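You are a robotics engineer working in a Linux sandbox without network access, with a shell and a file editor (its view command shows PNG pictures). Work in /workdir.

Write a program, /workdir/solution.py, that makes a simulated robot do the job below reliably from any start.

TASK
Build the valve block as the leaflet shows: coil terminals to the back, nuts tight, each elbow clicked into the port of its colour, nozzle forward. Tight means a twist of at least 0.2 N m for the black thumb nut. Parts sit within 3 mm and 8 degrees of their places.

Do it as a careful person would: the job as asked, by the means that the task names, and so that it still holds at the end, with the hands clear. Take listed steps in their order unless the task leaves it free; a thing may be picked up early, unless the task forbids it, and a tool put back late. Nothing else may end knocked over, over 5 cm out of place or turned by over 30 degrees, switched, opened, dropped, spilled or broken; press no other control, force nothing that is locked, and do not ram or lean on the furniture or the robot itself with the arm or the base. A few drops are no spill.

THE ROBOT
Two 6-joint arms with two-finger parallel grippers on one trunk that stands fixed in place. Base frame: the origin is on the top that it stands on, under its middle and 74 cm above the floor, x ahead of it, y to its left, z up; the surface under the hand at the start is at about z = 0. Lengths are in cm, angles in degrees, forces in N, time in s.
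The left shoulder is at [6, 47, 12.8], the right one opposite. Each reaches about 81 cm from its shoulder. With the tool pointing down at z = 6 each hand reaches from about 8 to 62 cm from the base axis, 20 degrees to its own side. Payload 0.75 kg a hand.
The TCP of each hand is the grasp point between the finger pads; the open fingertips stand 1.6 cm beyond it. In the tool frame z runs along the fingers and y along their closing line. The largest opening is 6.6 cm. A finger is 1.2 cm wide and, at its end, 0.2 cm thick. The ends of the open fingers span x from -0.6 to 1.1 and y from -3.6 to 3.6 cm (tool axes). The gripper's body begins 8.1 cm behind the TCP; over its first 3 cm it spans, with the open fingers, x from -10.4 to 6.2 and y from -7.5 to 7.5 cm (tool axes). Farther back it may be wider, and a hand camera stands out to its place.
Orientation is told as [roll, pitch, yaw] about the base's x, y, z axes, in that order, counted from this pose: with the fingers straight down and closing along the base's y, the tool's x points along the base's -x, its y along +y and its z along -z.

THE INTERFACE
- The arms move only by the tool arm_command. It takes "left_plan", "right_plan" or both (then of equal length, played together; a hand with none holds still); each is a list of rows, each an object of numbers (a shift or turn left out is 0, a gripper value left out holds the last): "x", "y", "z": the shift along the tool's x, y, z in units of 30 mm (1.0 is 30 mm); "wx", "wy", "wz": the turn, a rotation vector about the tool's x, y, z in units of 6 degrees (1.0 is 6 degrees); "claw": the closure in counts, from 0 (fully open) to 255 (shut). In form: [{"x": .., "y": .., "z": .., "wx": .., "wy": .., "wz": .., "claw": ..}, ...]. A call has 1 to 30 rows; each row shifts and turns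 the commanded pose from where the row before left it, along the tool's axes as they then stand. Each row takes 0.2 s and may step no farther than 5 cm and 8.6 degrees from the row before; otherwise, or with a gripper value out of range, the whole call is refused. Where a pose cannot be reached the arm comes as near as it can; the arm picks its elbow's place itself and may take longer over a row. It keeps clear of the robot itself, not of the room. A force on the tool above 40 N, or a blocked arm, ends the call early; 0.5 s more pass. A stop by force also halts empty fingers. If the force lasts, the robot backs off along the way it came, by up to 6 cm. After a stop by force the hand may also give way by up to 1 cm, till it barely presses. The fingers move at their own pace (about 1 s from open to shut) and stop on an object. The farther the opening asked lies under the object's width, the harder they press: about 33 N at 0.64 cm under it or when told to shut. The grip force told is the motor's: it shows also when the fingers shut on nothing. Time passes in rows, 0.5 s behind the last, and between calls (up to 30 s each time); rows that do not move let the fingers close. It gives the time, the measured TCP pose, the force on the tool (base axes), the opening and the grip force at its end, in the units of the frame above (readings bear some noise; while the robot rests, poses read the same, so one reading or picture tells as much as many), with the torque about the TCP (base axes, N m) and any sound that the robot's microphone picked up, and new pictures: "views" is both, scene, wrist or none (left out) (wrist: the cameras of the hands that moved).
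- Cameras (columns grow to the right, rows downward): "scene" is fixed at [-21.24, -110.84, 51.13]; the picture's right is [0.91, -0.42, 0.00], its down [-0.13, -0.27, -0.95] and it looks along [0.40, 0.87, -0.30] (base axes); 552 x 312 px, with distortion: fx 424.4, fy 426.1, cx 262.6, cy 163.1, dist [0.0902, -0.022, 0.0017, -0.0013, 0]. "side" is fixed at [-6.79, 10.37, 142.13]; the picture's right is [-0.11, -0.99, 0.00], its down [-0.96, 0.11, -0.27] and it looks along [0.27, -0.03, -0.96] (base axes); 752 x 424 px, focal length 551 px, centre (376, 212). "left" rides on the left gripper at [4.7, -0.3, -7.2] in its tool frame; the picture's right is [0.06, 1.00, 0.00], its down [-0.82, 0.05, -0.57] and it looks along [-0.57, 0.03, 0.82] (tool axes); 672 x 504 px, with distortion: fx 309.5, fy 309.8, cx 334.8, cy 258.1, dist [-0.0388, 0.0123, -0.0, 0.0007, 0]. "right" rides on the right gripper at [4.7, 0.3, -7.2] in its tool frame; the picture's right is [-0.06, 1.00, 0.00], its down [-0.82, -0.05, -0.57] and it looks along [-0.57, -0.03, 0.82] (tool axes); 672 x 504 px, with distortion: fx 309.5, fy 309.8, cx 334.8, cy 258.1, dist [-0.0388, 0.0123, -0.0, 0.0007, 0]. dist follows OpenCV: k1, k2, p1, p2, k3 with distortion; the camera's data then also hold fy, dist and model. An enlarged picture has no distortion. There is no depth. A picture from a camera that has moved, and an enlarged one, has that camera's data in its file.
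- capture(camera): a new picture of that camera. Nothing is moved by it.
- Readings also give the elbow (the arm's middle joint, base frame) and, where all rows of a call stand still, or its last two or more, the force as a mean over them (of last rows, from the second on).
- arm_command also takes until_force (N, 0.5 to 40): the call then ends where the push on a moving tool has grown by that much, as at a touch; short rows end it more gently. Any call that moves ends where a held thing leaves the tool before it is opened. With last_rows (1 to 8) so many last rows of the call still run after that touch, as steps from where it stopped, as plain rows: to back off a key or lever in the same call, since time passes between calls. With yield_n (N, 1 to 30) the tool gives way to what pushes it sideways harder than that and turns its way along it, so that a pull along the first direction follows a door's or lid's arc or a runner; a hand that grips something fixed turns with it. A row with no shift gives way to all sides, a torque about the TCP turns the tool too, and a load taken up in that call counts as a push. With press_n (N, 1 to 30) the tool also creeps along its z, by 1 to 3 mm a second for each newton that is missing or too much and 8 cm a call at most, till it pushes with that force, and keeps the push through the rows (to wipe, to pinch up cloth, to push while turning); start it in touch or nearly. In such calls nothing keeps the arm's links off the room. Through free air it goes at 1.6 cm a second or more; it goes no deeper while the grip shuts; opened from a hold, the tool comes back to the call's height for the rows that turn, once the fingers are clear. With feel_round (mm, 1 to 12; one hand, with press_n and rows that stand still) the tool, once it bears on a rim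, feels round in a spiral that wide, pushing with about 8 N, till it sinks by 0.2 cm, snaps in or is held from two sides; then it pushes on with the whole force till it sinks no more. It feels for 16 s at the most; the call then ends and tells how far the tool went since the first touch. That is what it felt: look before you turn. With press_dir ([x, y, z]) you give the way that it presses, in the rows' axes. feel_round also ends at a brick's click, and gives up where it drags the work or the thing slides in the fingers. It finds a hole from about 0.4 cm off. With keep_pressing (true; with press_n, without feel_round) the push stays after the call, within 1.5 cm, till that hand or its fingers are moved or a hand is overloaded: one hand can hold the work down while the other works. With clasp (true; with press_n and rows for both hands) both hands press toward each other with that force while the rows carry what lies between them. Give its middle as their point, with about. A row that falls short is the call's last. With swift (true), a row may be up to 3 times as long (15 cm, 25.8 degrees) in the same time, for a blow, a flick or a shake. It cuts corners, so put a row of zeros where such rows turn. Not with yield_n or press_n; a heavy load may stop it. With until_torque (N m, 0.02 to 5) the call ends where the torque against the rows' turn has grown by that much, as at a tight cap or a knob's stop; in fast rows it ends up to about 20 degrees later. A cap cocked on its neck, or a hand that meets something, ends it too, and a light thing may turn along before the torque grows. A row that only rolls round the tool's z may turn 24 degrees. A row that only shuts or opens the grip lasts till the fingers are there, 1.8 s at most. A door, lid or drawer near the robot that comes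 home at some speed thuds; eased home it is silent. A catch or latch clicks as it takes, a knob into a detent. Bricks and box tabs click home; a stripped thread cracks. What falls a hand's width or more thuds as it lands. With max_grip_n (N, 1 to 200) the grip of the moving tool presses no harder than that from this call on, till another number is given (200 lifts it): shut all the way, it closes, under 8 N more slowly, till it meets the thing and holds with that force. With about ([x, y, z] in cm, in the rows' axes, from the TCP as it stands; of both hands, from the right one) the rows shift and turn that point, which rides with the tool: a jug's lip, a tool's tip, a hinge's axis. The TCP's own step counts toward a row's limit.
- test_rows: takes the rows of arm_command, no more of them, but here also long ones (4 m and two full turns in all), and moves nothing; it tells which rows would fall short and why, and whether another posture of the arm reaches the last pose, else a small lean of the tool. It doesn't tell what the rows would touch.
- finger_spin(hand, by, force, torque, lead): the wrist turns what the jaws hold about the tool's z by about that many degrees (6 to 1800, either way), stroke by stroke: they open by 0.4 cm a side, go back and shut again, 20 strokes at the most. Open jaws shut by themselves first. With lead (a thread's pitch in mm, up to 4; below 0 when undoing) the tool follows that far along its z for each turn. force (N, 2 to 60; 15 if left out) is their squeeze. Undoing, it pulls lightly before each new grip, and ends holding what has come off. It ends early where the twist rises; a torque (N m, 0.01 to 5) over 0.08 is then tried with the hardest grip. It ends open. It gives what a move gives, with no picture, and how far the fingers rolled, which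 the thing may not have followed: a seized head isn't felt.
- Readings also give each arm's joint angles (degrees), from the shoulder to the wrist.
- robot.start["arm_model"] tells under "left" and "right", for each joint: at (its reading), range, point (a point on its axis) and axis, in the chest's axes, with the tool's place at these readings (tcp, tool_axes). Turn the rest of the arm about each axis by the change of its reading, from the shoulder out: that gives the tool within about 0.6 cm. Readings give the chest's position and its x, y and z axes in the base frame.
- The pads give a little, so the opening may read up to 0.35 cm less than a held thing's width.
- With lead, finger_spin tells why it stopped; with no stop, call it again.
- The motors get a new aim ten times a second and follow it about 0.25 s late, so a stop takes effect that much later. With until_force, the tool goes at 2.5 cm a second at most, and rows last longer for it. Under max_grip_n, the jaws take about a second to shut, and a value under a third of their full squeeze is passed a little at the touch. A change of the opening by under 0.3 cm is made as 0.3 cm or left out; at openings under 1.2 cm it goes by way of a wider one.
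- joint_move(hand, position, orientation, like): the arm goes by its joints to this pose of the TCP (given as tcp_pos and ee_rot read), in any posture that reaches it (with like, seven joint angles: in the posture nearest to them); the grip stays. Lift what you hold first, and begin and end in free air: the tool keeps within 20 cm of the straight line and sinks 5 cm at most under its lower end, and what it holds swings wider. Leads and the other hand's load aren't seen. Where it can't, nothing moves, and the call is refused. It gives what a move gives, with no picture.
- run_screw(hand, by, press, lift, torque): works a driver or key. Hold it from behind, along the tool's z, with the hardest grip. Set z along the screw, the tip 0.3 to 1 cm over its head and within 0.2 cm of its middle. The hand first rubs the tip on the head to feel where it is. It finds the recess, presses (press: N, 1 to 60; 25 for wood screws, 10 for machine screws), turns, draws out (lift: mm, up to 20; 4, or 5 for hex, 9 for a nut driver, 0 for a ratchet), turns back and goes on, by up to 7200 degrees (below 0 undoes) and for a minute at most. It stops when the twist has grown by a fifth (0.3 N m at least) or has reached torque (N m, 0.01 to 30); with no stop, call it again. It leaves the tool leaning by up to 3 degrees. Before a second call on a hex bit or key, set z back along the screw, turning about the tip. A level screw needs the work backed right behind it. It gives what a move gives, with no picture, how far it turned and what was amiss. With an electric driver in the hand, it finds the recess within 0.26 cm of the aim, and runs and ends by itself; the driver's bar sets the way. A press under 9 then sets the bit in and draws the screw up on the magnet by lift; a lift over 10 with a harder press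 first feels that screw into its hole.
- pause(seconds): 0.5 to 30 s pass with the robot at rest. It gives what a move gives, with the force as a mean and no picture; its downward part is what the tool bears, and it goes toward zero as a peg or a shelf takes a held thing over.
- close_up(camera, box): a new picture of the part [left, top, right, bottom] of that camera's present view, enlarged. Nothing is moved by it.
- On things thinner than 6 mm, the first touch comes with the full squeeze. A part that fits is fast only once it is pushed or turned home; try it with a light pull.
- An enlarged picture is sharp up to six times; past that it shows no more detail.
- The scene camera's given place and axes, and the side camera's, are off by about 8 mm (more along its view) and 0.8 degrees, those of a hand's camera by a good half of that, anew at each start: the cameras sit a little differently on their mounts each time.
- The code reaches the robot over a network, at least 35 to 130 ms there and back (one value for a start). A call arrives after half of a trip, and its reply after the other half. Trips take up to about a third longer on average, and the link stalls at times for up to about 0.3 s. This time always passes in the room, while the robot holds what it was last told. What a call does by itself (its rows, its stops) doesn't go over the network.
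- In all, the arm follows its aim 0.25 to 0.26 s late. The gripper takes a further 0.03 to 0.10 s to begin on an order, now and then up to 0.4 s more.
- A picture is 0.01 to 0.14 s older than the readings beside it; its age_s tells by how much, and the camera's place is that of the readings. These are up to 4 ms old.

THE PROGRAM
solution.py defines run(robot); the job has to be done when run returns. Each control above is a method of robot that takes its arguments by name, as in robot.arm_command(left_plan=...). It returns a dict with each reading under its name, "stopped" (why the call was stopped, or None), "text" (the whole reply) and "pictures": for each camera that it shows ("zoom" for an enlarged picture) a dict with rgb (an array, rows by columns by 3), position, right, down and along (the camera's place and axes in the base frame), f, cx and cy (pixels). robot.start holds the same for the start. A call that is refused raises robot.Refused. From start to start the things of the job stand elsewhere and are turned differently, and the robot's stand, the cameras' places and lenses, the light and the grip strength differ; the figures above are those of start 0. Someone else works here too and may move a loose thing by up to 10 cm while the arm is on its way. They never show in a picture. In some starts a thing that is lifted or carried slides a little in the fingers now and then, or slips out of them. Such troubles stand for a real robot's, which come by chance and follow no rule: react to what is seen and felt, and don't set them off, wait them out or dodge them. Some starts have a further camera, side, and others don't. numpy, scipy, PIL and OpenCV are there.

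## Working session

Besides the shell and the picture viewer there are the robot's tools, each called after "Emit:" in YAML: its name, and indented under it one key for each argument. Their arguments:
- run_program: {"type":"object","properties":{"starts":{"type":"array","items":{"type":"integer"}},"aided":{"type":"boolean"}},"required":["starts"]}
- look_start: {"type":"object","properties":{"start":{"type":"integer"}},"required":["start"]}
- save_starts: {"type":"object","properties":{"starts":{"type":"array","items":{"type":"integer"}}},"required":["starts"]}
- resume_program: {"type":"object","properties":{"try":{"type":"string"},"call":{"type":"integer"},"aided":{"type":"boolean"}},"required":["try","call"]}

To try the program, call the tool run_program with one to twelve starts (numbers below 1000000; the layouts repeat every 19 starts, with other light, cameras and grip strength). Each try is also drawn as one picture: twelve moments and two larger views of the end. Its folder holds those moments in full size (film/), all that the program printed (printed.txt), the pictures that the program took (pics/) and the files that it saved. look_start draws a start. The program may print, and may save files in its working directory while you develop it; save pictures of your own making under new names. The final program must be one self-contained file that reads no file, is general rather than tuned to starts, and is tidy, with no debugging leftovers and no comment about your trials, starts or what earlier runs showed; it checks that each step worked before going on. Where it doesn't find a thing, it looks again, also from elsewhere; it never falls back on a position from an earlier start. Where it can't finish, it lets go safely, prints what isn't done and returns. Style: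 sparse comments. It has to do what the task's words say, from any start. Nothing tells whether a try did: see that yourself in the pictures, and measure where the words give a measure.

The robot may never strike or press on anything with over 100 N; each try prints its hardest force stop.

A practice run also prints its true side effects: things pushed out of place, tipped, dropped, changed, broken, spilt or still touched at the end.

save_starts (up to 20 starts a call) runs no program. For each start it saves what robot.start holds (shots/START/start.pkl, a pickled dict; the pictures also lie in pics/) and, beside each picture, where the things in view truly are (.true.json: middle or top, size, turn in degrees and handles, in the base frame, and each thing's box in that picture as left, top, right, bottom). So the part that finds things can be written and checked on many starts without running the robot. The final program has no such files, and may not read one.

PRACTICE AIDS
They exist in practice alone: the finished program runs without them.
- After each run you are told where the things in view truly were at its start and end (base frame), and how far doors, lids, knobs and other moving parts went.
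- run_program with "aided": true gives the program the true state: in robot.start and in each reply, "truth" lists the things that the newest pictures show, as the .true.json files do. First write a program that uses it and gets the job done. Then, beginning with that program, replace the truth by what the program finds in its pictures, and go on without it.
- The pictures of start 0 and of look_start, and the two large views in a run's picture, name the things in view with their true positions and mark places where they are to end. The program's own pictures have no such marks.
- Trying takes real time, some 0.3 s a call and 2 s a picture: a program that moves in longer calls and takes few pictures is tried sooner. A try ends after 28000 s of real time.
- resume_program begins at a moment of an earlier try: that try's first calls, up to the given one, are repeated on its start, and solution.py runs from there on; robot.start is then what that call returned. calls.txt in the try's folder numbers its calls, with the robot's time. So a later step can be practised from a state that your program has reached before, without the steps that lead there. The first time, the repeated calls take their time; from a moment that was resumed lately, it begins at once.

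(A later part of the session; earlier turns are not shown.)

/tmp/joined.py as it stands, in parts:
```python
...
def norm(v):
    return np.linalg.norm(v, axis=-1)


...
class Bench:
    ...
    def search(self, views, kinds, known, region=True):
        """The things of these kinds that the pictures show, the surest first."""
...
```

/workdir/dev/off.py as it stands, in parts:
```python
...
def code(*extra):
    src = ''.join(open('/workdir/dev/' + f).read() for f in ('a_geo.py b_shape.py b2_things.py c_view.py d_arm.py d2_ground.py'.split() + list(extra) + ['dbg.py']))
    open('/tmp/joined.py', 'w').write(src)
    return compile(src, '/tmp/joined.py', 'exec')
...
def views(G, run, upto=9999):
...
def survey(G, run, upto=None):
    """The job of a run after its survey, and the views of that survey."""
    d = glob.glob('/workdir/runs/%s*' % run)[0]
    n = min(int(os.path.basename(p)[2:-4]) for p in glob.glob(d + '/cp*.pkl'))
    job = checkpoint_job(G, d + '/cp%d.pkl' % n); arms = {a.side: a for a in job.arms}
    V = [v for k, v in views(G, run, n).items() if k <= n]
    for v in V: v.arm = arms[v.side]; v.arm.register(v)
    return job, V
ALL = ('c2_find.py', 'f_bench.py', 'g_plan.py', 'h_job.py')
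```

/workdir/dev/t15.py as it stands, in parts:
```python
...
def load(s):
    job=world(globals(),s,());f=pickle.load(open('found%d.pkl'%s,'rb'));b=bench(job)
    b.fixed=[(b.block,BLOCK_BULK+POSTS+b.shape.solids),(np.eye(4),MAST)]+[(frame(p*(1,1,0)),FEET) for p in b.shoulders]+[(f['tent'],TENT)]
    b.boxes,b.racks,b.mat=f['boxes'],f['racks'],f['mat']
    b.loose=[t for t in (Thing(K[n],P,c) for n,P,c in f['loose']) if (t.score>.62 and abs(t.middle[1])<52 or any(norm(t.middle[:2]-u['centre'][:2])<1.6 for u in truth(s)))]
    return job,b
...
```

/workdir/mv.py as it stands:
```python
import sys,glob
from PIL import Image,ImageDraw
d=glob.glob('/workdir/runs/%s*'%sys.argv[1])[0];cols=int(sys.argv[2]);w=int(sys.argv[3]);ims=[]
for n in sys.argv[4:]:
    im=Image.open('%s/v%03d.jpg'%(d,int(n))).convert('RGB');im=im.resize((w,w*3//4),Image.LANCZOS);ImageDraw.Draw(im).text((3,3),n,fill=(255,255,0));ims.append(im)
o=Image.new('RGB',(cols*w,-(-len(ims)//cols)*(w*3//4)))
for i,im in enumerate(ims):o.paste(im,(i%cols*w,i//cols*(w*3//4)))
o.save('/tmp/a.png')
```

```bash
cd /workdir; cat > sl.sh <<'E'
#!/bin/bash
# sl.sh run from to pattern width
awk -v a=$2 -v b=$3 '{n=($1=="#")?$2:$1; if (n>=a && n<=b) print}' /workdir/runs/$1*/spy.txt | grep -E "${4:-#}" | sed -E 's/advance>//; s/arm_command //; s/>play>play//; s/follow>follow//; s/np.float64//g; s/  +/ /g; s/; the commanded pose is now the measured one//' | cut -c1-${5:-200}
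E
chmod +x sl.sh; ./sl.sh 037_start18 640 900 '#' 230 | grep -v "target\|checkpoint"
```

```text
 # 640 inspect red elbow [ 26.26 -17.63 0.8 ] 0.88/0.54/0.0 0.84/0.31/0.0 0.65/0.40/0.0 0.65/0.56/0.0 0.64/0.42/0.0 [-0. 0.14 0.02 0.05 -0.01 -4.84 -0.01]
 # 642 pick right cost 24.13 tilt 5.0 width 3.3 5.1 True
 # 643 hover 0.69 [-0.01 -0.02 0.04 -0.26 -0.18 2.41 -0.02]
 # 646 gripped [ 0. 0.05 0.13 0.16 0.07 -0.57] 3.19 3.3 [-0.9 -0.3 2.2]
 # 648 in hand 0.74 [-0.03 0. -0.09 0.78 7.5 0.23 -0.01]
 # 651 put stop [ 38.62 -33.43 0.8 ] 0.0 4
 # 652 in hand 0.85 [ 0.03 -0. -0.04 -0.59 7.5 -0.08 -0. ]
 # 654 put stop [ 38.62 -33.43 0.8 ] 0.0 4
 # 655 in hand 0.93 [ 0.02 0. -0.02 -0.34 2.72 -0.17 -0. ]
 # 659 left 0.95 -0.09 [-0.11 -0.02 -0.09 0.06 0.46 0.18 -0.01] [(0.95)]
 # 661 pick right cost 17.59 tilt 40.0 width 3.2 5.0 True
 # 662 hover 0.96 [-0.06 -0.03 0.01 0.25 -0.14 -0.15 -0. ]
 # 665 gripped [-0.06 -0.07 0.02 0.04 0.27 0.15] 3.08 3.2 [-3.5 -2.1 2. ]
 # 667 in hand 0.97 [ 0.06 0. -0.05 0.01 0.01 -0.77 -0.01]
 # 670 put stop [ 27.54 -34.26 1.93] 1.3 2
 # 671 in hand 0.87 [ 0.03 0. -0.03 -0.25 0.62 -0.12 -0. ]
 # 679 INSERTED 0: 0.1 -0.2 0.22 -1.1 F-0; 0: 0.1 -0.1 0.20 -2.7 F-0; 0: 0.2 -0.2 0.09 -4.9 F1; 0: -0.5 -0.4 -0.04 -8.5 F1; 0: -0.3 -0.5 -0.08 -12.8 F1; 0.02
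 # 683 left 0.86 0.03 [ 0.01 -0.02 0.03 0. -0.36 -0.12 -0. ] [(0.86)]
 # 685 pick right cost 6.37 tilt 5.0 width 1.6 3.4 True
 # 686 hover 0.94 [ 0.02 0.01 -0. -0.12 0.08 -0.1 0. ]
 # 691 gripped [ 0.08 0.1 -0.2 -0.45 0.59 -0.01] 1.47 1.6 [ 1.5 1.5 -0.7]
 # 693 in hand 0.98 [ 0.01 0.01 0.02 0.4 -0.03 -0.11 -0. ]
 # 697 put final [18.66 5.8 3. ] 1.4 0.0
 # 698 in hand 0.96 [ 0.02 0.01 -0.02 0.12 0.09 0.1 -0. ]
 # 716 STUCK 0: -1.2 0.2 0.37 6.0 F6; 1: -1.1 0.6 0.07 5.9 F2; 1: -1.0 0.7 0.07 5.8 F9; 2: -1.0 1.2 -0.13 5.6 F7; 3: -0.8 1.5 -0.02 5.7 F8; 4: -0.1 1.8 -0.02 5.3 F8; 5: 0.6 1.6 0.09 5.1 F4; 5: 0.6 1.7 0.09 5.2 F8; 6: 1.2 0.6 -0.10
 # 719 in hand 0.97 [ 0.01 0. -0.03 0.06 -0.28 0.03 -0. ]
 # 735 STUCK 0: 2.3 0.4 -0.17 5.4 F5; 1: 2.4 0.4 -0.08 5.4 F7; 2: 2.3 0.3 -0.01 5.3 F7; 3: 2.3 0.2 -0.12 5.2 F7; 4: 2.2 0.3 -0.14 5.3 F10; 5: 2.0 -0.0 -0.14 5.2 F7; 6: 1.5 -1.2 -0.04 5.3 F6;
 # 738 in hand 0.97 [ 0.01 0. -0.02 0.03 -0.05 -0.01 -0. ]
 # 756 STUCK 0: 0.5 0.3 0.05 5.7 F1; 0: 0.5 0.4 0.04 5.7 F6; 1: 0.5 0.8 0.23 5.7 F7; 2: 0.3 1.0 0.02 5.6 F8; 3: 0.3 1.1 0.02 5.6 F10; 4: 0.4 1.3 0.01 5.6 F4; 4: 0.4 1.3 0.01 5.6 F9; 5: 0.4 1.3 0.12 5.5 F9; 6: 0.2 0.9 -0.18 5.5 F8;
 # 759 in hand 0.97 [ 0. -0. -0.01 0.04 -0.08 -0.03 -0. ]
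 # 759 TROUBLE the red elbow does not go in
 # 762 put stop [ 27.54 -34.26 1.93] 1.3 2
 # 763 in hand 0.94 [-0.03 -0. 0.03 -0.57 -0.17 -0.09 0. ]
 # 774 INSERTED 0: -0.9 -0.3 -0.07 2.2 F1; 0: 0.4 0.3 0.14 1.1 F6; 1: -0.4 -0.5 -0.04 -2.0 F1; 1: -0.4 -0.7 -0.03 -4.2 F1; 1: -0.1 0.1 0.00 -7.8 F3; 1: 0.0 0.2 0.03 -10.4 F2; 1: -0.0 0.4 0.14 -12.2 F12; 0.08
 # 778 left 0.87 0.02 [-0.01 0.01 0.02 0.24 -0.14 0.27 -0. ] [(0.87)]
 # 780 pick right cost 5.75 tilt 5.0 width 1.6 3.4 True
 # 781 hover 0.93 [ 0.04 0. 0.01 0.17 0.04 0.27 -0. ]
 # 784 gripped [ 0.06 0.02 0.05 -0.04 0.17 -0.07] 1.5 1.6 [-0.3 1.3 4.5]
 # 786 in hand 0.94 [ 0. 0.01 0. 0.8 0.19 -0.23 -0. ]
 # 789 put final [18.66 5.8 3. ] 1.4 0.0
 # 790 in hand 0.94 [ 0.01 0.01 -0.02 -0. 0.16 0.18 -0. ]
 # 808 STUCK 0: -1.3 0.9 0.26 5.6 F6; 1: -0.6 -1.4 0.21 5.4 F2; 1: -0.5 -1.3 0.20 5.4 F10; 2: 0.0 -0.8 -0.01 5.1 F4; 3: 0.5 -0.4 -0.02 5.1 F8; 4: 0.9 -0.0 -0.24 5.2 F7; 5: 1.3 0.3 -0.14 5.2 F7; 6: 1.7 0.5 -0.16 4.9 F10;
 # 811 in hand 0.94 [ 0. -0.01 -0.01 -0.17 -0.43 -0.07 0. ]
 # 828 STUCK 0: -0.1 1.9 0.25 5.5 F6; 1: 0.2 2.3 0.35 5.4 F8; 2: 0.2 2.5 0.25 5.4 F11; 3: 0.2 2.5 0.16 5.4 F10; 4: -0.2 0.0 -0.00 5.3 F6; 5: 0.1 0.5 -0.22 5.3 F7; 6: 0.2 0.5 -0.02 5.2 F11;
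 # 831 in hand 0.94 [ 0.01 0.01 -0.02 0.03 0.13 0.09 -0. ]
 # 850 STUCK 0: -0.4 0.7 -0.21 5.4 F3; 0: -0.3 0.8 -0.02 5.4 F7; 1: -0.3 0.7 0.27 5.3 F6; 2: -0.1 0.9 0.06 5.3 F5; 3: -0.0 0.6 0.07 5.3 F7; 4: -0.0 0.5 -0.03 5.3 F3; 4: 0.1 0.5 -0.03 5.3 F10; 5: 0.2 0.6 -0.24 5.6 F7; 6: 0.5 -1.5 0
 # 853 in hand 0.94 [ 0.01 0. -0.02 -0.02 -0.13 0.09 -0. ]
 # 853 TROUBLE the red elbow does not go in
 # 856 put stop [ 27.54 -34.26 1.93] 1.3 2
 # 857 in hand 0.9 [-0.03 -0. 0.02 -0.59 -0.35 -0.17 0. ]
 # 867 INSERTED 0: 0.4 1.0 0.02 1.0 F5; 1: -0.6 -0.2 0.23 -1.5 F0; 1: -0.4 -0.0 0.25 -4.6 F1; 1: 0.2 -0.5 -0.14 -7.4 F1; 1: 0.1 -0.2 -0.12 -11.0 F1; 1: 0.1 -0.3 -0.10 -12.4 F13; 0.06
 # 871 left 0.89 0.04 [-0. 0.02 0.04 0.35 -0.35 -0.03 0. ] [(0.89)]
 # 873 pick right cost 5.75 tilt 5.0 width 1.6 3.4 True
 # 874 hover 0.94 [ 0.05 0. 0.01 0.13 0.06 -0.07 -0. ]
 # 880 gripped [ 0.03 -0.1 -0.05 0.1 0.32 0.21] 1.5 1.6 [1.8 1.2 1. ]
 # 882 in hand 0.92 [ 0.07 0.01 0.02 -0.93 -0.11 0.17 -0. ]
 # 885 put final [18.66 5.8 3. ] 1.4 0.0
 # 886 in hand 0.91 [ 0.02 0.01 -0.04 0.01 0.34 0.27 -0.01]
```

```bash
cd /workdir; ./sl.sh 037_start18 696 704 '.' 200; ./sl.sh 037_start18 900 2708 'put final|INSERTED|STUCK|push|TROUBLE' 70 | awk '{printf "%s | ", $0}' | cut -c1-4200; ls runs/037_start18/v69* runs/037_start18/v71*; python3 mv.py 037_start18 2 700 698 699 719 720
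```

```text
696 1047.6 put>travel> {'right_plan': 30} [18.11, 6.11, 13.42] [-1.3, -5.8, 179.0] [-0.9, -8.0, -1.6] 1.47 
697 1049.8 put>travel> {'right_plan': 8} [17.64, 6.51, 7.65] [-1.5, -6.7, -179.2] [1.6, 4.7, 0.8] 1.47 
 # 697 put final [18.66 5.8 3. ] 1.4 0.0
698 None put>sight_load>look>look close_up {'camera': 'right'} 
 # 698 in hand 0.96 [ 0.02 0.01 -0.02 0.12 0.09 0.1 -0. ]
699 None put>thread>look>look capture {'camera': 'right'} 
 # 699 target 0.1 154 [-0.06 0.02 -0.02 0.09 -0.19 0.83 0. ]
700 1051.5 put>thread>insert>move> {'right_plan': 3} [17.63, 6.47, 7.64] [-1.9, -6.6, -178.7] [1.9, 8.3, 4.3] 1.47 
701 1052.7 put>thread>insert>nudge {'right_plan': 3} [17.62, 6.46, 7.64] [-2.1, -6.3, -178.7] [-0.5, 3.0, 3.6] 1.47 
702 1053.8 put>thread>insert>nudge {'right_plan': 3} [17.63, 6.48, 7.63] [-2.1, -6.2, -179.0] [-0.2, 2.7, 10.4] 1.47 
703 1059.2 put>thread>insert>stir {'right_plan': 24} [17.63, 6.49, 7.62] [-2.4, -6.1, -179.0] [-0.9, -1.3, 6.3] 1.47 
704 1060.4 put>thread>insert>nudge {'right_plan': 3} [17.63, 6.5, 7.62] [-2.3, -6.0, -179.3] [-3.6, -3.2, 6.5] 1.47 
 # 904 STUCK 0: -0.5 1.6 0.43 5.4 F0; 0: -0.4 1.7 0.53 5.4 F6; 1: -0.3 | 905 1481.3 put>thread>push {'right_plan': 3} [17.84, 6.5, 7.46] [-4.5, |  # 924 STUCK 0: 0.6 3.0 -0.32 5.7 F4; 1: 0.6 3.0 -0.13 5.6 F8; 2: 0.6  | 925 1528.2 put>thread>push {'right_plan': 3} [17.52, 6.47, 7.43] [-3.5 |  # 944 STUCK 0: -0.6 1.1 0.02 5.7 F8; 1: -0.5 1.1 -0.18 5.7 F3; 1: -0. | 945 1575.3 put>thread>push {'right_plan': 3} [17.67, 6.43, 7.43] [-3.0 |  # 947 TROUBLE the red elbow does not go in |  # 960 INSERTED 0: -0.3 0.6 0.13 0.8 F1; 0: -0.2 -0.3 0.05 -1.0 F0; 0: | 961 1599.8 recover>put>push {'right_plan': 3} [27.56, -33.6, 4.25] [2. |  # 1023 put final [18.66 5.8 3. ] 1.4 0.0 |  # 1041 STUCK 0: -0.1 -1.0 0.01 5.2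 F8; 1: 0.2 -0.2 -0.01 5.2 F4; 2: 0 | 1042 1723.9 put>thread>push {'right_plan': 3} [17.97, 6.51, 7.33] [-3. |  # 1062 STUCK 0: -0.4 -0.4 -0.05 5.7 F6; 1: -0.4 -0.2 -0.06 5.6 F2; 1: | 1063 1772.0 put>thread>push {'right_plan': 3} [17.81, 6.84, 7.62] [-3. |  # 1082 STUCK 0: 0.9 0.6 0.04 5.8 F4; 1: 1.0 0.7 -0.17 5.6 F7; 2: 1.1  | 1083 1819.1 put>thread>push {'right_plan': 3} [18.0, 6.49, 7.28] [-3.5 |  # 1085 TROUBLE the red elbow does not go in |  # 1105 INSERTED 0: 2.3 1.4 0.01 4.2 F2; 0: 1.0 0.6 0.10 2.4 F3; 0: 1. | 1106 1855.2 recover>put>push {'right_plan': 3} [27.41, -33.6, 4.13] [1 |  # 1152 INSERTED 0: -0.9 -0.5 0.17 0.6 F-1; 0: -0.2 -0.8 -0.17 -1.4 F0 | 1153 1929.0 put>push {'right_plan': 3} [27.71, -30.59, 4.01] [-5.2, -5 |  # 1168 put final [18.65 1.8 3. ] 1.4 0.0 |  # 1185 STUCK 0: 1.3 -0.4 -0.23 5.2 F5; 1: 1.4 0.1 -0.07 5.2 F7; 2: 1. | 1186 1995.6 put>thread>push {'right_plan': 3} [18.39, 2.42, 7.16] [3.8 |  # 1205 STUCK 0: -0.1 -0.6 0.12 5.1 F8; 1: 0.2 -0.2 0.13 5.1 F6; 2: 0. | 1206 2042.4 put>thread>push {'right_plan': 3} [18.43, 2.38, 7.13] [2.7 |  # 1225 STUCK 0: -1.0 1.0 0.10 5.0 F8; 1: -0.6 1.4 0.22 5.0 F8; 2: -0. | 1226 2089.2 put>thread>push {'right_plan': 3} [18.22, 2.38, 7.13] [2.7 |  # 1228 TROUBLE the yellow elbow does not go in |  # 1247 INSERTED 0: 2.2 1.1 -0.18 3.9 F2; 0: 1.7 1.5 0.02 2.9 F3; 0: - | 1248 2126.5 recover>put>push {'right_plan': 3} [27.55, -29.01, 4.1] [2 |  # 1262 put final [18.65 1.8 3. ] 1.4 0.0 |  # 1280 STUCK 0: 1.5 2.0 -0.18 5.2 F5; 1: 1.6 2.2 -0.09 5.2 F4; 2: 1.6 | 1281 2188.3 put>thread>push {'right_plan': 3} [18.33, 2.45, 7.36] [2.0 |  # 1300 STUCK 0: -0.4 0.4 -0.43 4.9 F4; 1: -0.4 0.4 -0.32 4.9 F6; 2: 0 | 1301 2235.3 put>thread>push {'right_plan': 3} [18.19, 2.34, 7.33] [3.1 |  # 1321 STUCK 0: 0.1 2.1 0.05 5.1 F3; 0: -0.2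 1.1 0.24 5.0 F3; 0: -0.1 | 1322 2283.6 put>thread>push {'right_plan': 3} [18.4, 2.38, 7.32] [2.1, |  # 1324 TROUBLE the yellow elbow does not go in |  # 1340 INSERTED 0: 2.5 1.7 -0.08 4.0 F0; 0: 1.6 1.3 -0.08 3.4 F1; 0:  | 1341 2312.2 recover>put>push {'right_plan': 3} [27.55, -29.06, 4.34] [ |  # 1354 put final [18.65 1.8 3. ] 1.4 0.0 |  # 1374 STUCK 0: 3.4 -0.1 -0.22 4.8 F2; 0: 3.3 0.1 -0.30 4.8 F5; 1: 2. | 1375 2375.4 put>thread>push {'right_plan': 3} [17.6, 2.57, 7.22] [4.4, |  # 1394 STUCK 0: 1.0 0.7 -0.18 5.1 F7; 1: 1.0 0.4 -0.29 5.0 F7; 2: 1.3 | 1395 2422.1 put>thread>push {'right_plan': 3} [18.31, 2.66, 7.19] [4.3 |  # 1416 STUCK 0: 0.9 1.4 -0.32 8.7 F2; 0: 0.7 0.9 -0.33 8.4 F2; 0: 0.7 | 1417 2471.0 put>thread>push {'right_plan': 3} [18.07, 2.25, 7.16] [3.1 |  # 1419 TROUBLE the yellow elbow does not go in |  # 1441 INSERTED 0: 2.1 0.6 -0.47 4.1 F2; 0: 1.0 0.5 -0.37 2.2 F1; 0:  | 1442 2518.4 recover>put>push {'right_plan': 3} [27.51, -29.1, 4.02] [3 |  # 1500 put final [18.65 1.8 3. ] 1.4 0.0 |  # 1518 STUCK 0: 0.7 -0.1 -0.02 5.2 F6; 1: 0.8 -0.0 -0.11 5.2 F7; 2: 1 | 1519 2632.0 put>thread>push {'right_plan': 3} [18.29, 2.28, 7.04] [3.2 |  # 1538 STUCK 0: 0.5 0.8 -0.16 6.0 F1; 0: 0.2 0.8 -0.16 5.3 F4; 1: 0.2 | 1539 2678.7 put>thread>push {'right_plan': 3} [18.05, 2.24, 7.04] [2.4 |  # 1558 STUCK 0: -0.3 1.5 0.33 5.1 F1; 0: -0.2 1.1 0.31 5.0 F6; 1: -0. | 1559 2725.8 put>thread>push {'right_plan': 3} [18.14, 2.39, 7.03] [2.4 |  # 1561 TROUBLE the yellow elbow does not go in |  # 1580 INSERTED 0: 1.7 0.9 0.17 4.1 F1; 0: 0.6 0.8 -0.03 3.2 F2; 0: 1 | 1581 2753.4 recover>put>push {'right_plan': 3} [27.46, -29.08, 3.94] [ |  # 1630 INSERTED 0: 1.2 0.7 0.15 2.2 
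runs/037_start18/v693.jpg
runs/037_start18/v698.jpg
runs/037_start18/v699.jpg
runs/037_start18/v719.jpg
```

View /tmp/a.png

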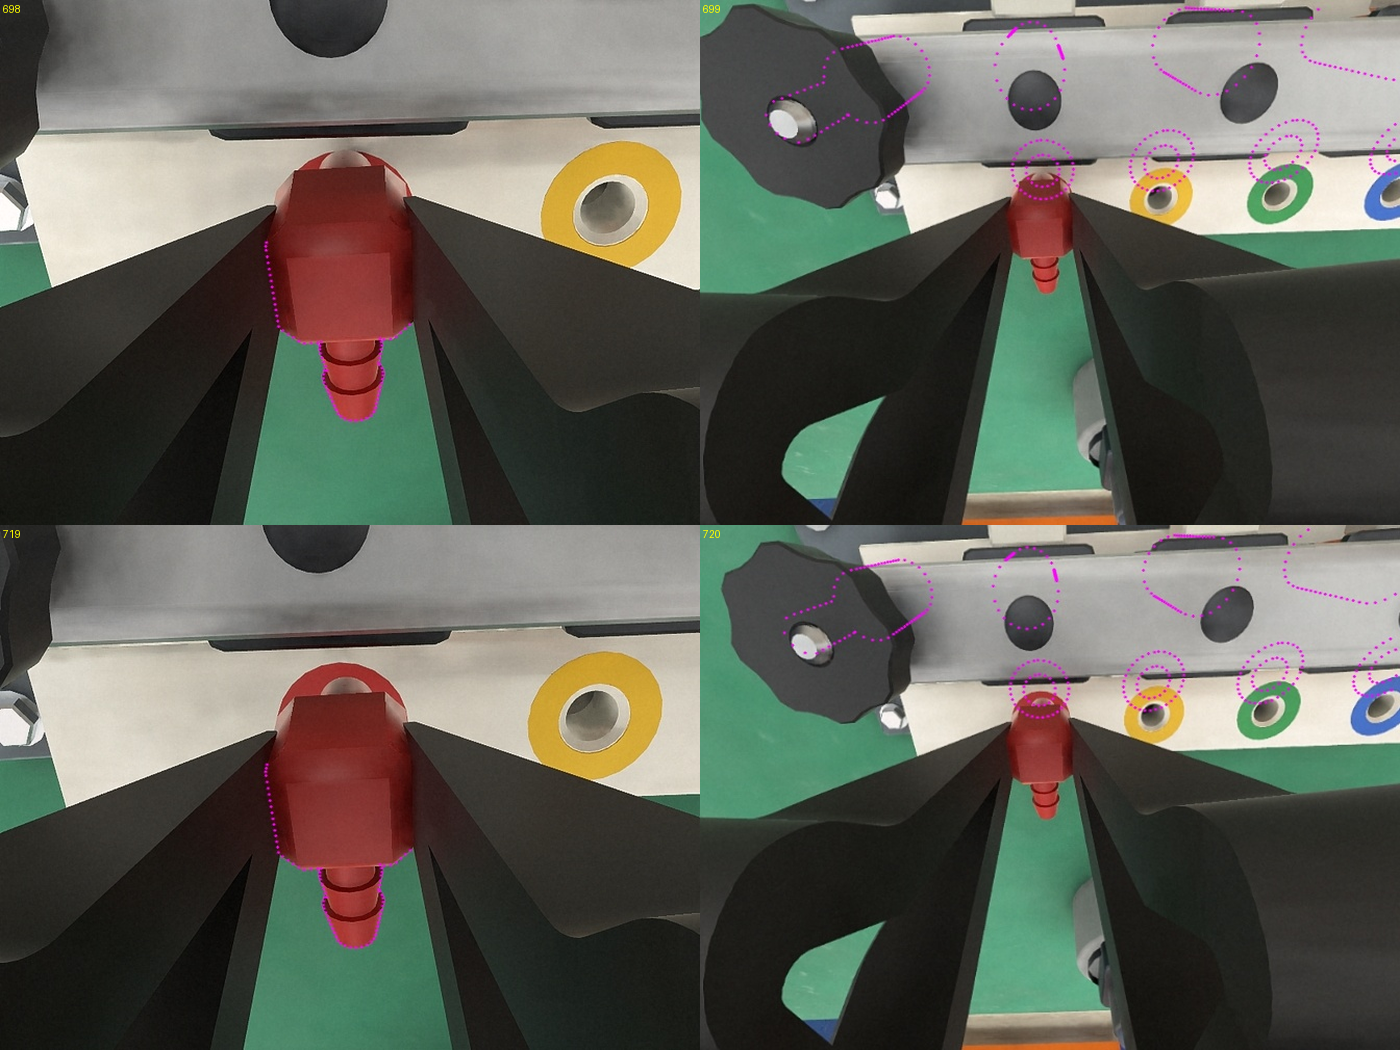

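```bash
cd /workdir/dev; cat > t31.py <<'E'
from off import *
exec(code(*ALL))
import re
for s in map(int,sys.argv[1:]):
    run='037_start%d'%s
    f=open('/workdir/runs/%s/views.pkl'%run,'rb');Q={}
    while True:
        try:l=pickle.load(f)
        except EOFError:break
        if 'q' in l:Q[l['n']]=(l['side'][0],l['q'])
    out=[];last=''
    for l in open('/workdir/runs/%s/spy.txt'%run):
        w=l.split()
        if w[0]!='#':
            last=l;continue
        if w[2]=='target' and 'thread' in last and int(w[1])<1000:
            m=np.array(re.search(r'\[(.*?)\]',l).group(1).split(),float);sd,q=Q[int(w[1])]
            out.append('%s%d:%.1f/%.0f'%(sd,q[5],float(w[3]),10*norm(m[:3])))
    print(s,' '.join(out))
E
python3 t31.py 2 3 4 8 9 12 14 18; cat > t32.py <<'E'
from off import *
exec(code(*ALL))
job,V=survey(globals(),'037_start18')
for a in job.arms:
    print(a.side,a.errors.round(2),a.tip[:3,3].round(2)); print([s[0].round().astype(int).tolist() for s in a.sightings])
print(len(V))
E
python3 t32.py
```

```text
2 l-52:0.9/0 l-8:0.9/1 l-10:0.9/1 l-155:0.8/0 r76:0.8/0 l-64:0.9/1 r50:0.9/1 r55:0.9/1 r-29:1.0/1 r27:1.0/0 l-43:1.0/1 r-144:0.9/1 r71:1.0/0 r38:0.9/0 r66:1.0/0 r-141:1.0/0 r63:1.0/0 r40:0.9/1 r65:1.0/0
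3 l-21:0.9/0 l-24:0.8/0 l-29:0.9/0 l-33:0.9/1 l-40:0.9/1 l-43:0.9/1 l-34:0.9/0 l-50:0.9/0 l47:1.0/0 l-11:1.0/0 r29:1.0/0
4 l-35:0.9/0 l-46:0.9/0 l-54:0.8/1 l-50:0.8/1 l-57:0.9/0 l-68:0.8/0 l-59:0.9/1 l-60:0.9/0 l30:1.0/0 r39:1.0/0 l-37:0.9/1 r-136:0.9/1 r69:0.9/0 l-68:1.0/0 r-136:0.9/1 r72:1.0/0 r43:0.9/1 r68:0.9/0 r51:0.9/1 r71:1.0/0
8 l-52:0.9/0 l-56:0.8/0 l-13:0.8/1 l2:0.9/1 l26:1.0/1 l-69:0.9/0 l-70:0.9/0 l-73:0.9/0 l19:1.0/1 r34:0.9/0 r48:1.0/1 r51:0.9/1 r74:1.0/0 r44:0.9/1 r69:1.0/0 r51:0.9/1 r68:1.0/0 r50:0.9/1 r70:1.0/0
9 l-96:0.9/1 l-48:0.9/0 r40:0.8/0 r77:0.8/1 l-69:0.9/0 l-72:0.9/1 l-66:0.9/0 r52:0.9/0 r-38:0.9/0 r30:0.9/0 r45:1.0/0 r47:0.9/1 r72:0.9/0 r-140:0.9/1 r67:0.9/0 r46:0.9/1 r65:0.9/1 r46:0.9/1
12 l-30:0.9/0 r34:0.9/0 l-35:0.8/0 l-25:0.9/1 l-50:0.9/0 l-44:0.9/0 l-55:0.9/0 r60:0.9/0
14 l-40:0.9/0 l-43:0.9/0 l-47:0.9/1 l-19:0.8/0 l54:0.9/1 l-58:0.9/0 l-55:0.9/0 l-60:1.0/0 l33:1.0/0 r39:0.9/1 l-31:1.0/1 r-130:0.9/1 r77:0.9/1 r45:0.9/1 r70:0.9/0 r45:0.9/1 r69:0.9/1 r-131:0.9/1 r71:1.0/1
18 l-41:0.9/0 r49:0.9/0 l-53:0.9/0 l-67:0.9/1 l-64:0.9/0 l44:0.9/1 l-66:0.9/0 l-67:0.9/0 r-23:1.0/0 r43:1.0/1 r6:1.0/0 r11:0.9/1 r-106:0.1/1 r-105:0.1/1 r-105:0.1/0 r-2:0.9/1 r-106:0.1/1 r-106:0.1/1 r-106:0.1/1 r-1:0.9/1 r-106:0.1/2 r-106:0.1/2 r-106:0.1/1 r0:0.9/1
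left [ 0.36  0.08  0.16 -0.99  0.78 -0.07  0.    0.04 -0.52 -0.4   0.08  0.1  -0.    0.1   0.38  0.09 -0.08  0.01 -0.01  0.01] [ 0.01 -0.07 -0.15]
[[-64, 2, 77, 0, 100, -64], [-74, 22, 73, 1, 85, -74], [-75, 25, 74, 4, 82, -110], [-74, 35, 58, 5, 97, -33], [-72, 22, 74, 1, 83, 14], [-75, 18, 87, 5, 71, -75]]
right [ 0.74  0.06  0.24 -2.68  1.35  1.71  0.04  0.06  0.26  0.19  0.78 -0.01 -0.4  -0.25  0.69  0.03 -0.03 -0.02 -0.02  0.03] [ 0.04  0.   -0.09]
[[74, 22, 73, 0, 85, 74], [75, 24, 75, -1, 81, 110], [74, 25, 73, 1, 84, 34], [72, 20, 77, 3, 82, -14]]
21
```

```bash
cd /workdir; ./sl.sh 037_start18 500 637 '# .*(put|target|left|stroke|INSERTED|pick)' 120;  ./sl.sh 037_start18 592 632 'tighten|release' 130 | tail -32; ls runs/037_start18/v5[0-9]* runs/037_start18/v6[0-3]* | xargs -n1 basename | tr '\n' ' '
```

```text
 # 541 pick right cost 4.85 tilt 5.18 width 2.6 4.4 True
 # 550 put final [21.97 9.4 7.4 ] 1 0
 # 552 target 1.0 20 [-0.01 -0.03 0.01 -0.01 0.01 0.01 -0. ]
 # 556 INSERTED 0: 0.3 -0.1 0.37 -7.0 F-2; 0: -0.5 0.1 0.07 -12.1 F1; -0.21
 # 557 stroke 163.84 0.12 2.64 [-0.18 -0.05 0.28] 
 # 566 stroke 339.3 0.05 2.62 [-0.23 -0.21 0.08] 
 # 575 stroke 339.1 0.06 2.6 [0.05 0.04 0.25] 
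 # 583 stroke 338.53 0.14 2.62 [-0.96 0.05 -0.14] 
 # 593 stroke 338.51 0.1 2.64 [-0.12 0.54 -0.19] 
 # 606 stroke 338.07 0.14 2.64 [-0.28 0.51 -0.29] 
 # 615 stroke 232.92 -0.29 2.62 [ 0.39 -0. 0.62] : the torque grew by the amount asked; t
 # 625 stroke 57.4 -0.34 2.6 [-0.26 0.46 0.19] : the torque grew by the amount asked; t
 # 632 stroke 2.61 -0.41 2.66 [ 0.01 0.19 -0.13] the torque grew by the amount asked; th
 # 636 target 0.09 56 [ 0.08 0.05 -0.01 0.03 0. -0.05 -0. ]
 # 636 left 0.41 0.43 [-0.13 0.25 0.43 0.56 2.28 -0.81 0.02] [(0.41), (0.4)]
601 890.1 put>tighten>centre>settle {'right_plan': 2} [21.29, 9.92, 8.28] [-3.5, 1.1, -116.2] [1.9, 10.0, 0.6] 4.05 
602 891.1 put>tighten>centre>settle {'right_plan': 2} [21.4, 9.76, 10.54] [-3.6, 2.0, -116.1] [-2.0, -5.6, -0.9] 4.03 
603 892.2 put>tighten>centre>settle {'right_plan': 2} [21.37, 9.85, 9.45] [-3.8, 1.2, -116.7] [-1.1, -5.2, 0.9] 4.03 
604 893.2 put>tighten>centre>settle {'right_plan': 2} [21.37, 9.98, 8.62] [-3.9, 1.0, -116.8] [0.9, 4.5, 2.1] 4.03 
605 894.3 put>tighten>grip {'right_plan': 1} [20.87, 10.06, 9.11] [-4.2, 1.1, -116.3] [-3.0, -4.9, 0.4] 2.64 
606 902.7 put>tighten>roll {'right_plan': 29, 'until_torque': 0.26} [20.74, 10.03, 8.97] [-3.7, 2.5, -94.4] [0.7, 4.9, 5.4] 2.64 
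607 903.8 put>tighten>push {'right_plan': 3} [20.84, 10.04, 9.0] [-3.6, 2.5, -95.1] [-2.5, -7.5, -5.8] 2.64 
608 904.8 put>tighten>grip {'right_plan': 1} [21.23, 10.13, 9.42] [-3.4, 3.3, -95.4] [-1.0, -3.8, -1.2] 3.94 
609 908.5 put>tighten>roll {'right_plan': 15} [21.39, 10.23, 8.82] [-4.2, 2.1, -116.2] [0.2, 4.7, -0.5] 3.94 
610 909.5 put>tighten>centre>settle {'right_plan': 2} [21.28, 9.51, 9.73] [-3.2, 0.6, -115.9] [-2.1, -6.0, 0.0] 3.96 
611 910.4 put>tighten>centre>settle {'right_plan': 2} [21.34, 9.71, 8.89] [-3.2, 0.7, -116.0] [-2.1, -5.3, -2.2] 3.94 
612 911.5 put>tighten>centre>settle {'right_plan': 2} [21.36, 10.01, 8.73] [-3.7, 1.2, -116.4] [2.1, 5.2, -0.4] 3.94 
613 912.5 put>tighten>centre>settle {'right_plan': 2} [21.37, 9.87, 9.79] [-3.7, 1.6, -116.2] [-1.0, -2.5, -0.3] 3.94 
614 913.4 put>tighten>grip {'right_plan': 1} [20.94, 10.09, 9.79] [-4.0, 1.8, -115.7] [-2.1, -1.1, -0.1] 2.64 
615 922.2 put>tighten>roll {'right_plan': 29, 'until_torque': 0.26} [21.64, 10.18, 9.88] [4.3, 1.4, 11.0] [-0.6, 0.5, 2.9] 2.62 st
616 923.4 put>tighten>push {'right_plan': 3} [21.72, 10.51, 10.96] [6.1, 0.5, 11.4] [-0.5, 1.4, 1.2] 2.62 
617 924.3 put>tighten>grip {'right_plan': 1} [21.6, 10.1, 10.23] [4.5, 1.3, 11.5] [-0.9, -1.1, 1.2] 4.03 
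618 925.5 put>tighten>centre>settle {'right_plan': 2} [21.61, 10.06, 8.85] [3.4, 0.8, 11.4] [2.3, 4.5, 8.8] 4.05 
619 926.8 put>tighten>roll {'right_plan': 3} [20.88, 10.22, 8.33] [2.4, -1.8, 74.8] [-1.9, -6.6, 0.2] 4.03 
620 927.7 put>tighten>centre>settle {'right_plan': 2} [21.98, 9.73, 8.45] [2.4, -1.3, 74.5] [-0.6, 0.1, -1.2] 4.03 
621 928.6 put>tighten>centre>settle {'right_plan': 2} [21.96, 9.7, 8.67] [2.4, -1.5, 74.4] [2.4, 6.3, -1.2] 4.03 
622 929.6 put>tighten>centre>settle {'right_plan': 2} [21.21, 10.09, 10.09] [2.3, -3.0, 75.0] [0.0, 1.9, 0.6] 4.03 
623 930.6 put>tighten>centre>settle {'right_plan': 2} [21.28, 9.84, 9.63] [1.8, -2.2, 74.9] [-0.3, -4.0, -1.1] 4.03 
624 932.0 put>tighten>grip {'right_plan': 1} [21.38, 10.05, 9.28] [1.6, -2.5, 74.8] [2.7, 6.0, 1.0] 2.68 
625 938.0 put>tighten>roll {'right_plan': 29, 'until_torque': 0.26} [20.83, 10.05, 9.42] [3.0, 0.5, 17.9] [-0.5, 1.0, 0.6] 2.6 sto
626 939.3 put>tighten>push {'right_plan': 3} [20.89, 10.23, 9.69] [3.5, 0.2, 18.4] [0.5, 3.1, 3.8] 2.6 
627 940.2 put>tighten>grip {'right_plan': 1} [20.9, 10.21, 9.53] [3.3, 0.3, 18.6] [0.6, 1.9, 0.0] 3.98 
628 941.2 put>tighten>centre>settle {'right_plan': 2} [21.37, 9.56, 9.16] [2.1, 1.6, 19.2] [-0.4, -0.8, -0.6] 3.98 
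629 942.5 put>tighten>roll {'right_plan': 3} [21.35, 9.65, 9.88] [2.7, -1.9, 74.7] [-2.0, -6.2, -0.7] 3.98 
630 943.5 put>tighten>centre>settle {'right_plan': 2} [21.35, 10.03, 9.38] [3.0, -2.3, 74.8] [-0.3, -1.1, 0.8] 3.98 
631 944.6 put>tighten>grip {'right_plan': 1} [21.21, 10.05, 9.13] [3.2, -2.1, 74.9] [-1.0, -1.5, 0.7] 2.66 
632 945.6 put>tighten>roll {'right_plan': 29, 'until_torque': 0.26} [21.19, 10.08, 9.12] [3.4, -2.0, 72.3] [-1.4, -4.4, -2.5] 2.66
v538.jpg v542.jpg v547.jpg v551.jpg v552.jpg v636.jpg 
```

```bash
cd /workdir; for s in 2 4 8 9 14 18; do grep -E "# .* (stroke|put final .* 7.4)" runs/037_start$s/spy.txt | sed -E 's/^ +# //; s/stroke //; s/  +/ /g; s/: the torque.*|the torque.*/T/' | awk '{printf "%s | ", $0}' | sed 's/put final/\n&/g' | cut -c1-420; echo; done
```

```text
409 
put final [ 27.04 -19.56 7.4 ] 1 0 | 418 141.63 0.12 2.63 [ 0.1 -0.12 0.6 ]  | 427 338.86 0.07 2.6 [-0.02 -0.04 0.11]  | 432 339.62 0.04 2.6 [0.01 0.05 0.11]  | 437 338.99 0.09 2.6 [0.07 0.08 0.11]  | 444 338.72 0.13 2.6 [ 0.06 -0.01 -0.12]  | 449 338.1 0.12 2.63 [ 0.02 -0.09 -0.16]  | 454 338.26 0.1 2.6 [-0.04 -0.16 -0.21]  | 461 154.41 -0.34 2.6 [-0.04 0.03 0.02] T | 466 5.9 -0.31 2.6 [-0.05 0.02 0.03] T | 552 
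put final [26.9 -0.36 7.4 ] 1 0 | 561 212.91 0.13 2.6 [-0.01 -0.13 0.29]  | 567 339.5 0.09 2.6 [ 0. -0.06 -0.05]  | 574 339.26 0.1 2.6 [-0.01 -0.07 0.01]  | 579 338.58 0.1 2.6 [-0.16 -0.05 0.07]  | 584 338.29 0.09 2.6 [ 0.06 -0.07 0.1 ]  | 589 338.15 0.18 2.6 [ 0.14 -0.07 0.05]  | 594 239.74 -0.29 2.6 [0.2 0.04 0.03] T | 599 9.33 -0.23 2.6 [0.06 0.12 0.18] T | 

421 
put final [26.95 -4.6 7.4 ] 1 0 | 430 129.53 0.05 2.61 [ 0.08 -0.01 0.51]  | 437 339.01 0.08 2.61 [ 0.06 0.03 -0.14]  | 442 338.18 0.07 2.61 [ 0.14 0.11 -0.27]  | 450 338.16 0.08 2.61 [ 0.07 -0.06 -0.15]  | 455 338.8 0.08 2.61 [ 0.09 0.05 -0.19]  | 463 338.33 0.09 2.61 [ 0.09 0. -0.19]  | 468 339.61 0.06 2.61 [ 0.08 0. -0.21]  | 473 285.62 -0.19 2.61 [ 0.12 -0.06 -0.24] T | 478 3.71 -0.29 2.61 [-0.09 -0.13 -0.14] T |
put final [26.88 14.6 7.4 ] 1 0 | 531 205.5 0.08 2.61 [ 0.21 -0.15 0.29]  | 540 338.3 0.07 2.61 [-0.16 -0.21 0.01]  | 546 337.93 0.12 2.61 [ 0.07 -0.18 0.01]  | 551 338.91 0.09 2.61 [ 0.06 -0.19 -0.04]  | 556 338.88 0.06 2.61 [-0. -0.2 -0.07]  | 561 338.26 0.11 2.61 [-0.05 -0.15 -0.07]  | 566 337.99 0.17 2.61 [-0.02 -0.23 -0.11]  | 571 122.55 -0.27 2.61 [ 0.11 -0.01 -0.08] T | 576 8.58 -0.33 2.61 [ 0.1 -0.09 -0.08] T

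427 
put final [ 27.24 -14.73 7.4 ] 1 0 | 438 136.02 0.1 2.67 [ 0.16 -0.03 0.41]  | 450 337.24 0.08 2.61 [-0.03 -0.07 0.05]  | 455 338.93 0.06 2.6 [ 0.02 -0. 0.05]  | 460 338.63 0.09 2.6 [0.04 0.02 0.06]  | 465 338.2 0.12 2.6 [-0.01 -0.07 0.05]  | 470 338.98 0.05 2.62 [ 0.01 -0.11 0.05]  | 475 339.32 0.1 2.6 [-0.04 -0.11 0.04]  | 480 157.34 -0.36 2.6 [-0.14 -0.03 0.06] T | 485 18.02 -0.15 2.6 [-0.14 0. 0.06] T | 519 
put final [27.1 4.47 7.4 ] 1 0 | 528 122.24 0.09 2.64 [-0.14 -0.13 0.27]  | 536 338.65 0.06 2.6 [-0.07 -0.04 0.06]  | 541 338.22 0.1 2.6 [-0.05 0.06 0.01]  | 546 338.93 0.06 2.6 [-0.02 0.15 0.06]  | 553 339.07 0.11 2.6 [ 0.05 -0.15 -0.2 ]  | 558 339.4 0.14 2.61 [ 0.03 0.1 -0.28]  | 563 327.32 -0.26 2.6 [-0.02 0.1 -0.19] T | 571 4.03 -0.32 2.6 [-0.12 -0.02 -0.01] T | 

421 
put final [ 27.03 -14.6 7.4 ] 1 0 | 432 138.34 0.11 2.64 [-0.08 -0.08 0.34]  | 441 337.52 0.06 2.61 [ 0.08 0.08 -0.01]  | 446 338.34 0.09 2.61 [ 0.01 -0.11 0.05]  | 451 338.5 0.13 2.61 [-0.02 -0.08 0.11]  | 456 339.4 0.07 2.61 [ 0.02 -0.12 0.11]  | 461 338.97 0.09 2.61 [ 0.02 -0.1 0.14]  | 466 337.91 0.08 2.61 [-0.01 -0.15 0.14]  | 473 204.42 -0.4 2.61 [ 0.34 0.14 -0.03] T | 479 16.22 -0.23 2.61 [-0.06 -0.05 -0.03] T
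put final [27. 4.6 7.4] 1 0 | 563 123.87 0.05 2.64 [ 0.09 -0.16 0.33]  | 574 338.85 0.07 2.61 [0.03 0.08 0.01]  | 579 338.75 0.09 2.61 [-0. -0.17 -0.07]  | 588 338.14 0.08 2.61 [ 0.01 0.03 -0.08]  | 593 338.68 0.09 2.61 [-0.02 -0.09 -0.09]  | 598 338.85 0.12 2.61 [ 0.01 -0.15 -0.01]  | 607 321.44 -0.31 2.61 [ 0.03 -0.09 -0.17] T | 612 4.61 -0.3 2.61 [ 0.03 0.11 -0.02] T | 

389 
put final [31.99 -9.62 7.4 ] 1 0 | 399 130.25 0.11 2.61 [-0.06 0.25 0.42]  | 406 339.59 0.1 2.61 [-0.03 0.16 -0.23]  | 412 338.44 0.08 2.61 [-0.05 -0.12 -0.06]  | 418 337.94 0.1 2.61 [ 0.02 0.16 -0.04]  | 423 338.66 0.11 2.61 [-0.02 0. -0.13]  | 428 338.06 0.11 2.61 [-0. 0.06 -0.22]  | 434 338.37 0.12 2.61 [-0.07 -0.06 0.13]  | 441 156.19 -0.34 2.61 [0.07 0.03 0.04] T | 446 22.34 -0.17 2.61 [0.11 0.01 0.04] T | 484 
put final [31.95 9.58 7.4 ] 1 0 | 495 202.74 0.06 2.61 [-0.31 -0.12 0.35]  | 504 339.42 0.09 2.61 [ 0.07 0.02 -0.02]  | 509 338.5 0.08 2.61 [-0.01 0.05 -0.14]  | 515 339.38 0.09 2.61 [-0.1 -0.01 -0.02]  | 520 338.76 0.07 2.61 [-0.04 0.03 -0.04]  | 525 338.96 0.14 2.64 [-0.15 0.02 -0.08]  | 530 265.16 -0.29 2.61 [-0.24 -0.04 -0.12] T | 535 9.69 -0.11 2.61 [-0.19 -0.08 -0.11] T | 

422 
put final [21.94 -9.8 7.4 ] 1 0 | 431 125.88 0.11 2.64 [0.07 0.05 0.37]  | 437 338.76 0.1 2.6 [ 0.05 -0.05 -0.09]  | 442 339.3 0.08 2.62 [ 0.09 0.02 -0.19]  | 447 339.55 0.08 2.6 [ 0.06 -0.05 -0.23]  | 455 337.91 0.07 2.6 [ 0.1 -0.01 -0.1 ]  | 461 338.77 0.07 2.6 [ 0.06 -0.13 0.13]  | 467 339.27 0.11 2.6 [ 0.14 0.08 -0.08]  | 472 156.22 -0.31 2.6 [ 0.1 0.07 -0.11] T | 477 19.54 -0.32 2.6 [ 0.12 0.05 -0.06] T | 550 
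put final [21.97 9.4 7.4 ] 1 0 | 557 163.84 0.12 2.64 [-0.18 -0.05 0.28]  | 566 339.3 0.05 2.62 [-0.23 -0.21 0.08]  | 575 339.1 0.06 2.6 [0.05 0.04 0.25]  | 583 338.53 0.14 2.62 [-0.96 0.05 -0.14]  | 593 338.51 0.1 2.64 [-0.12 0.54 -0.19]  | 606 338.07 0.14 2.64 [-0.28 0.51 -0.29]  | 615 232.92 -0.29 2.62 [ 0.39 -0. 0.62] T | 625 57.4 -0.34 2.6 [-0.26 0.46 0.19] T | 632 2.61 -0.41 2.66 [ 0.01 0.19 -0.13] T | 
```

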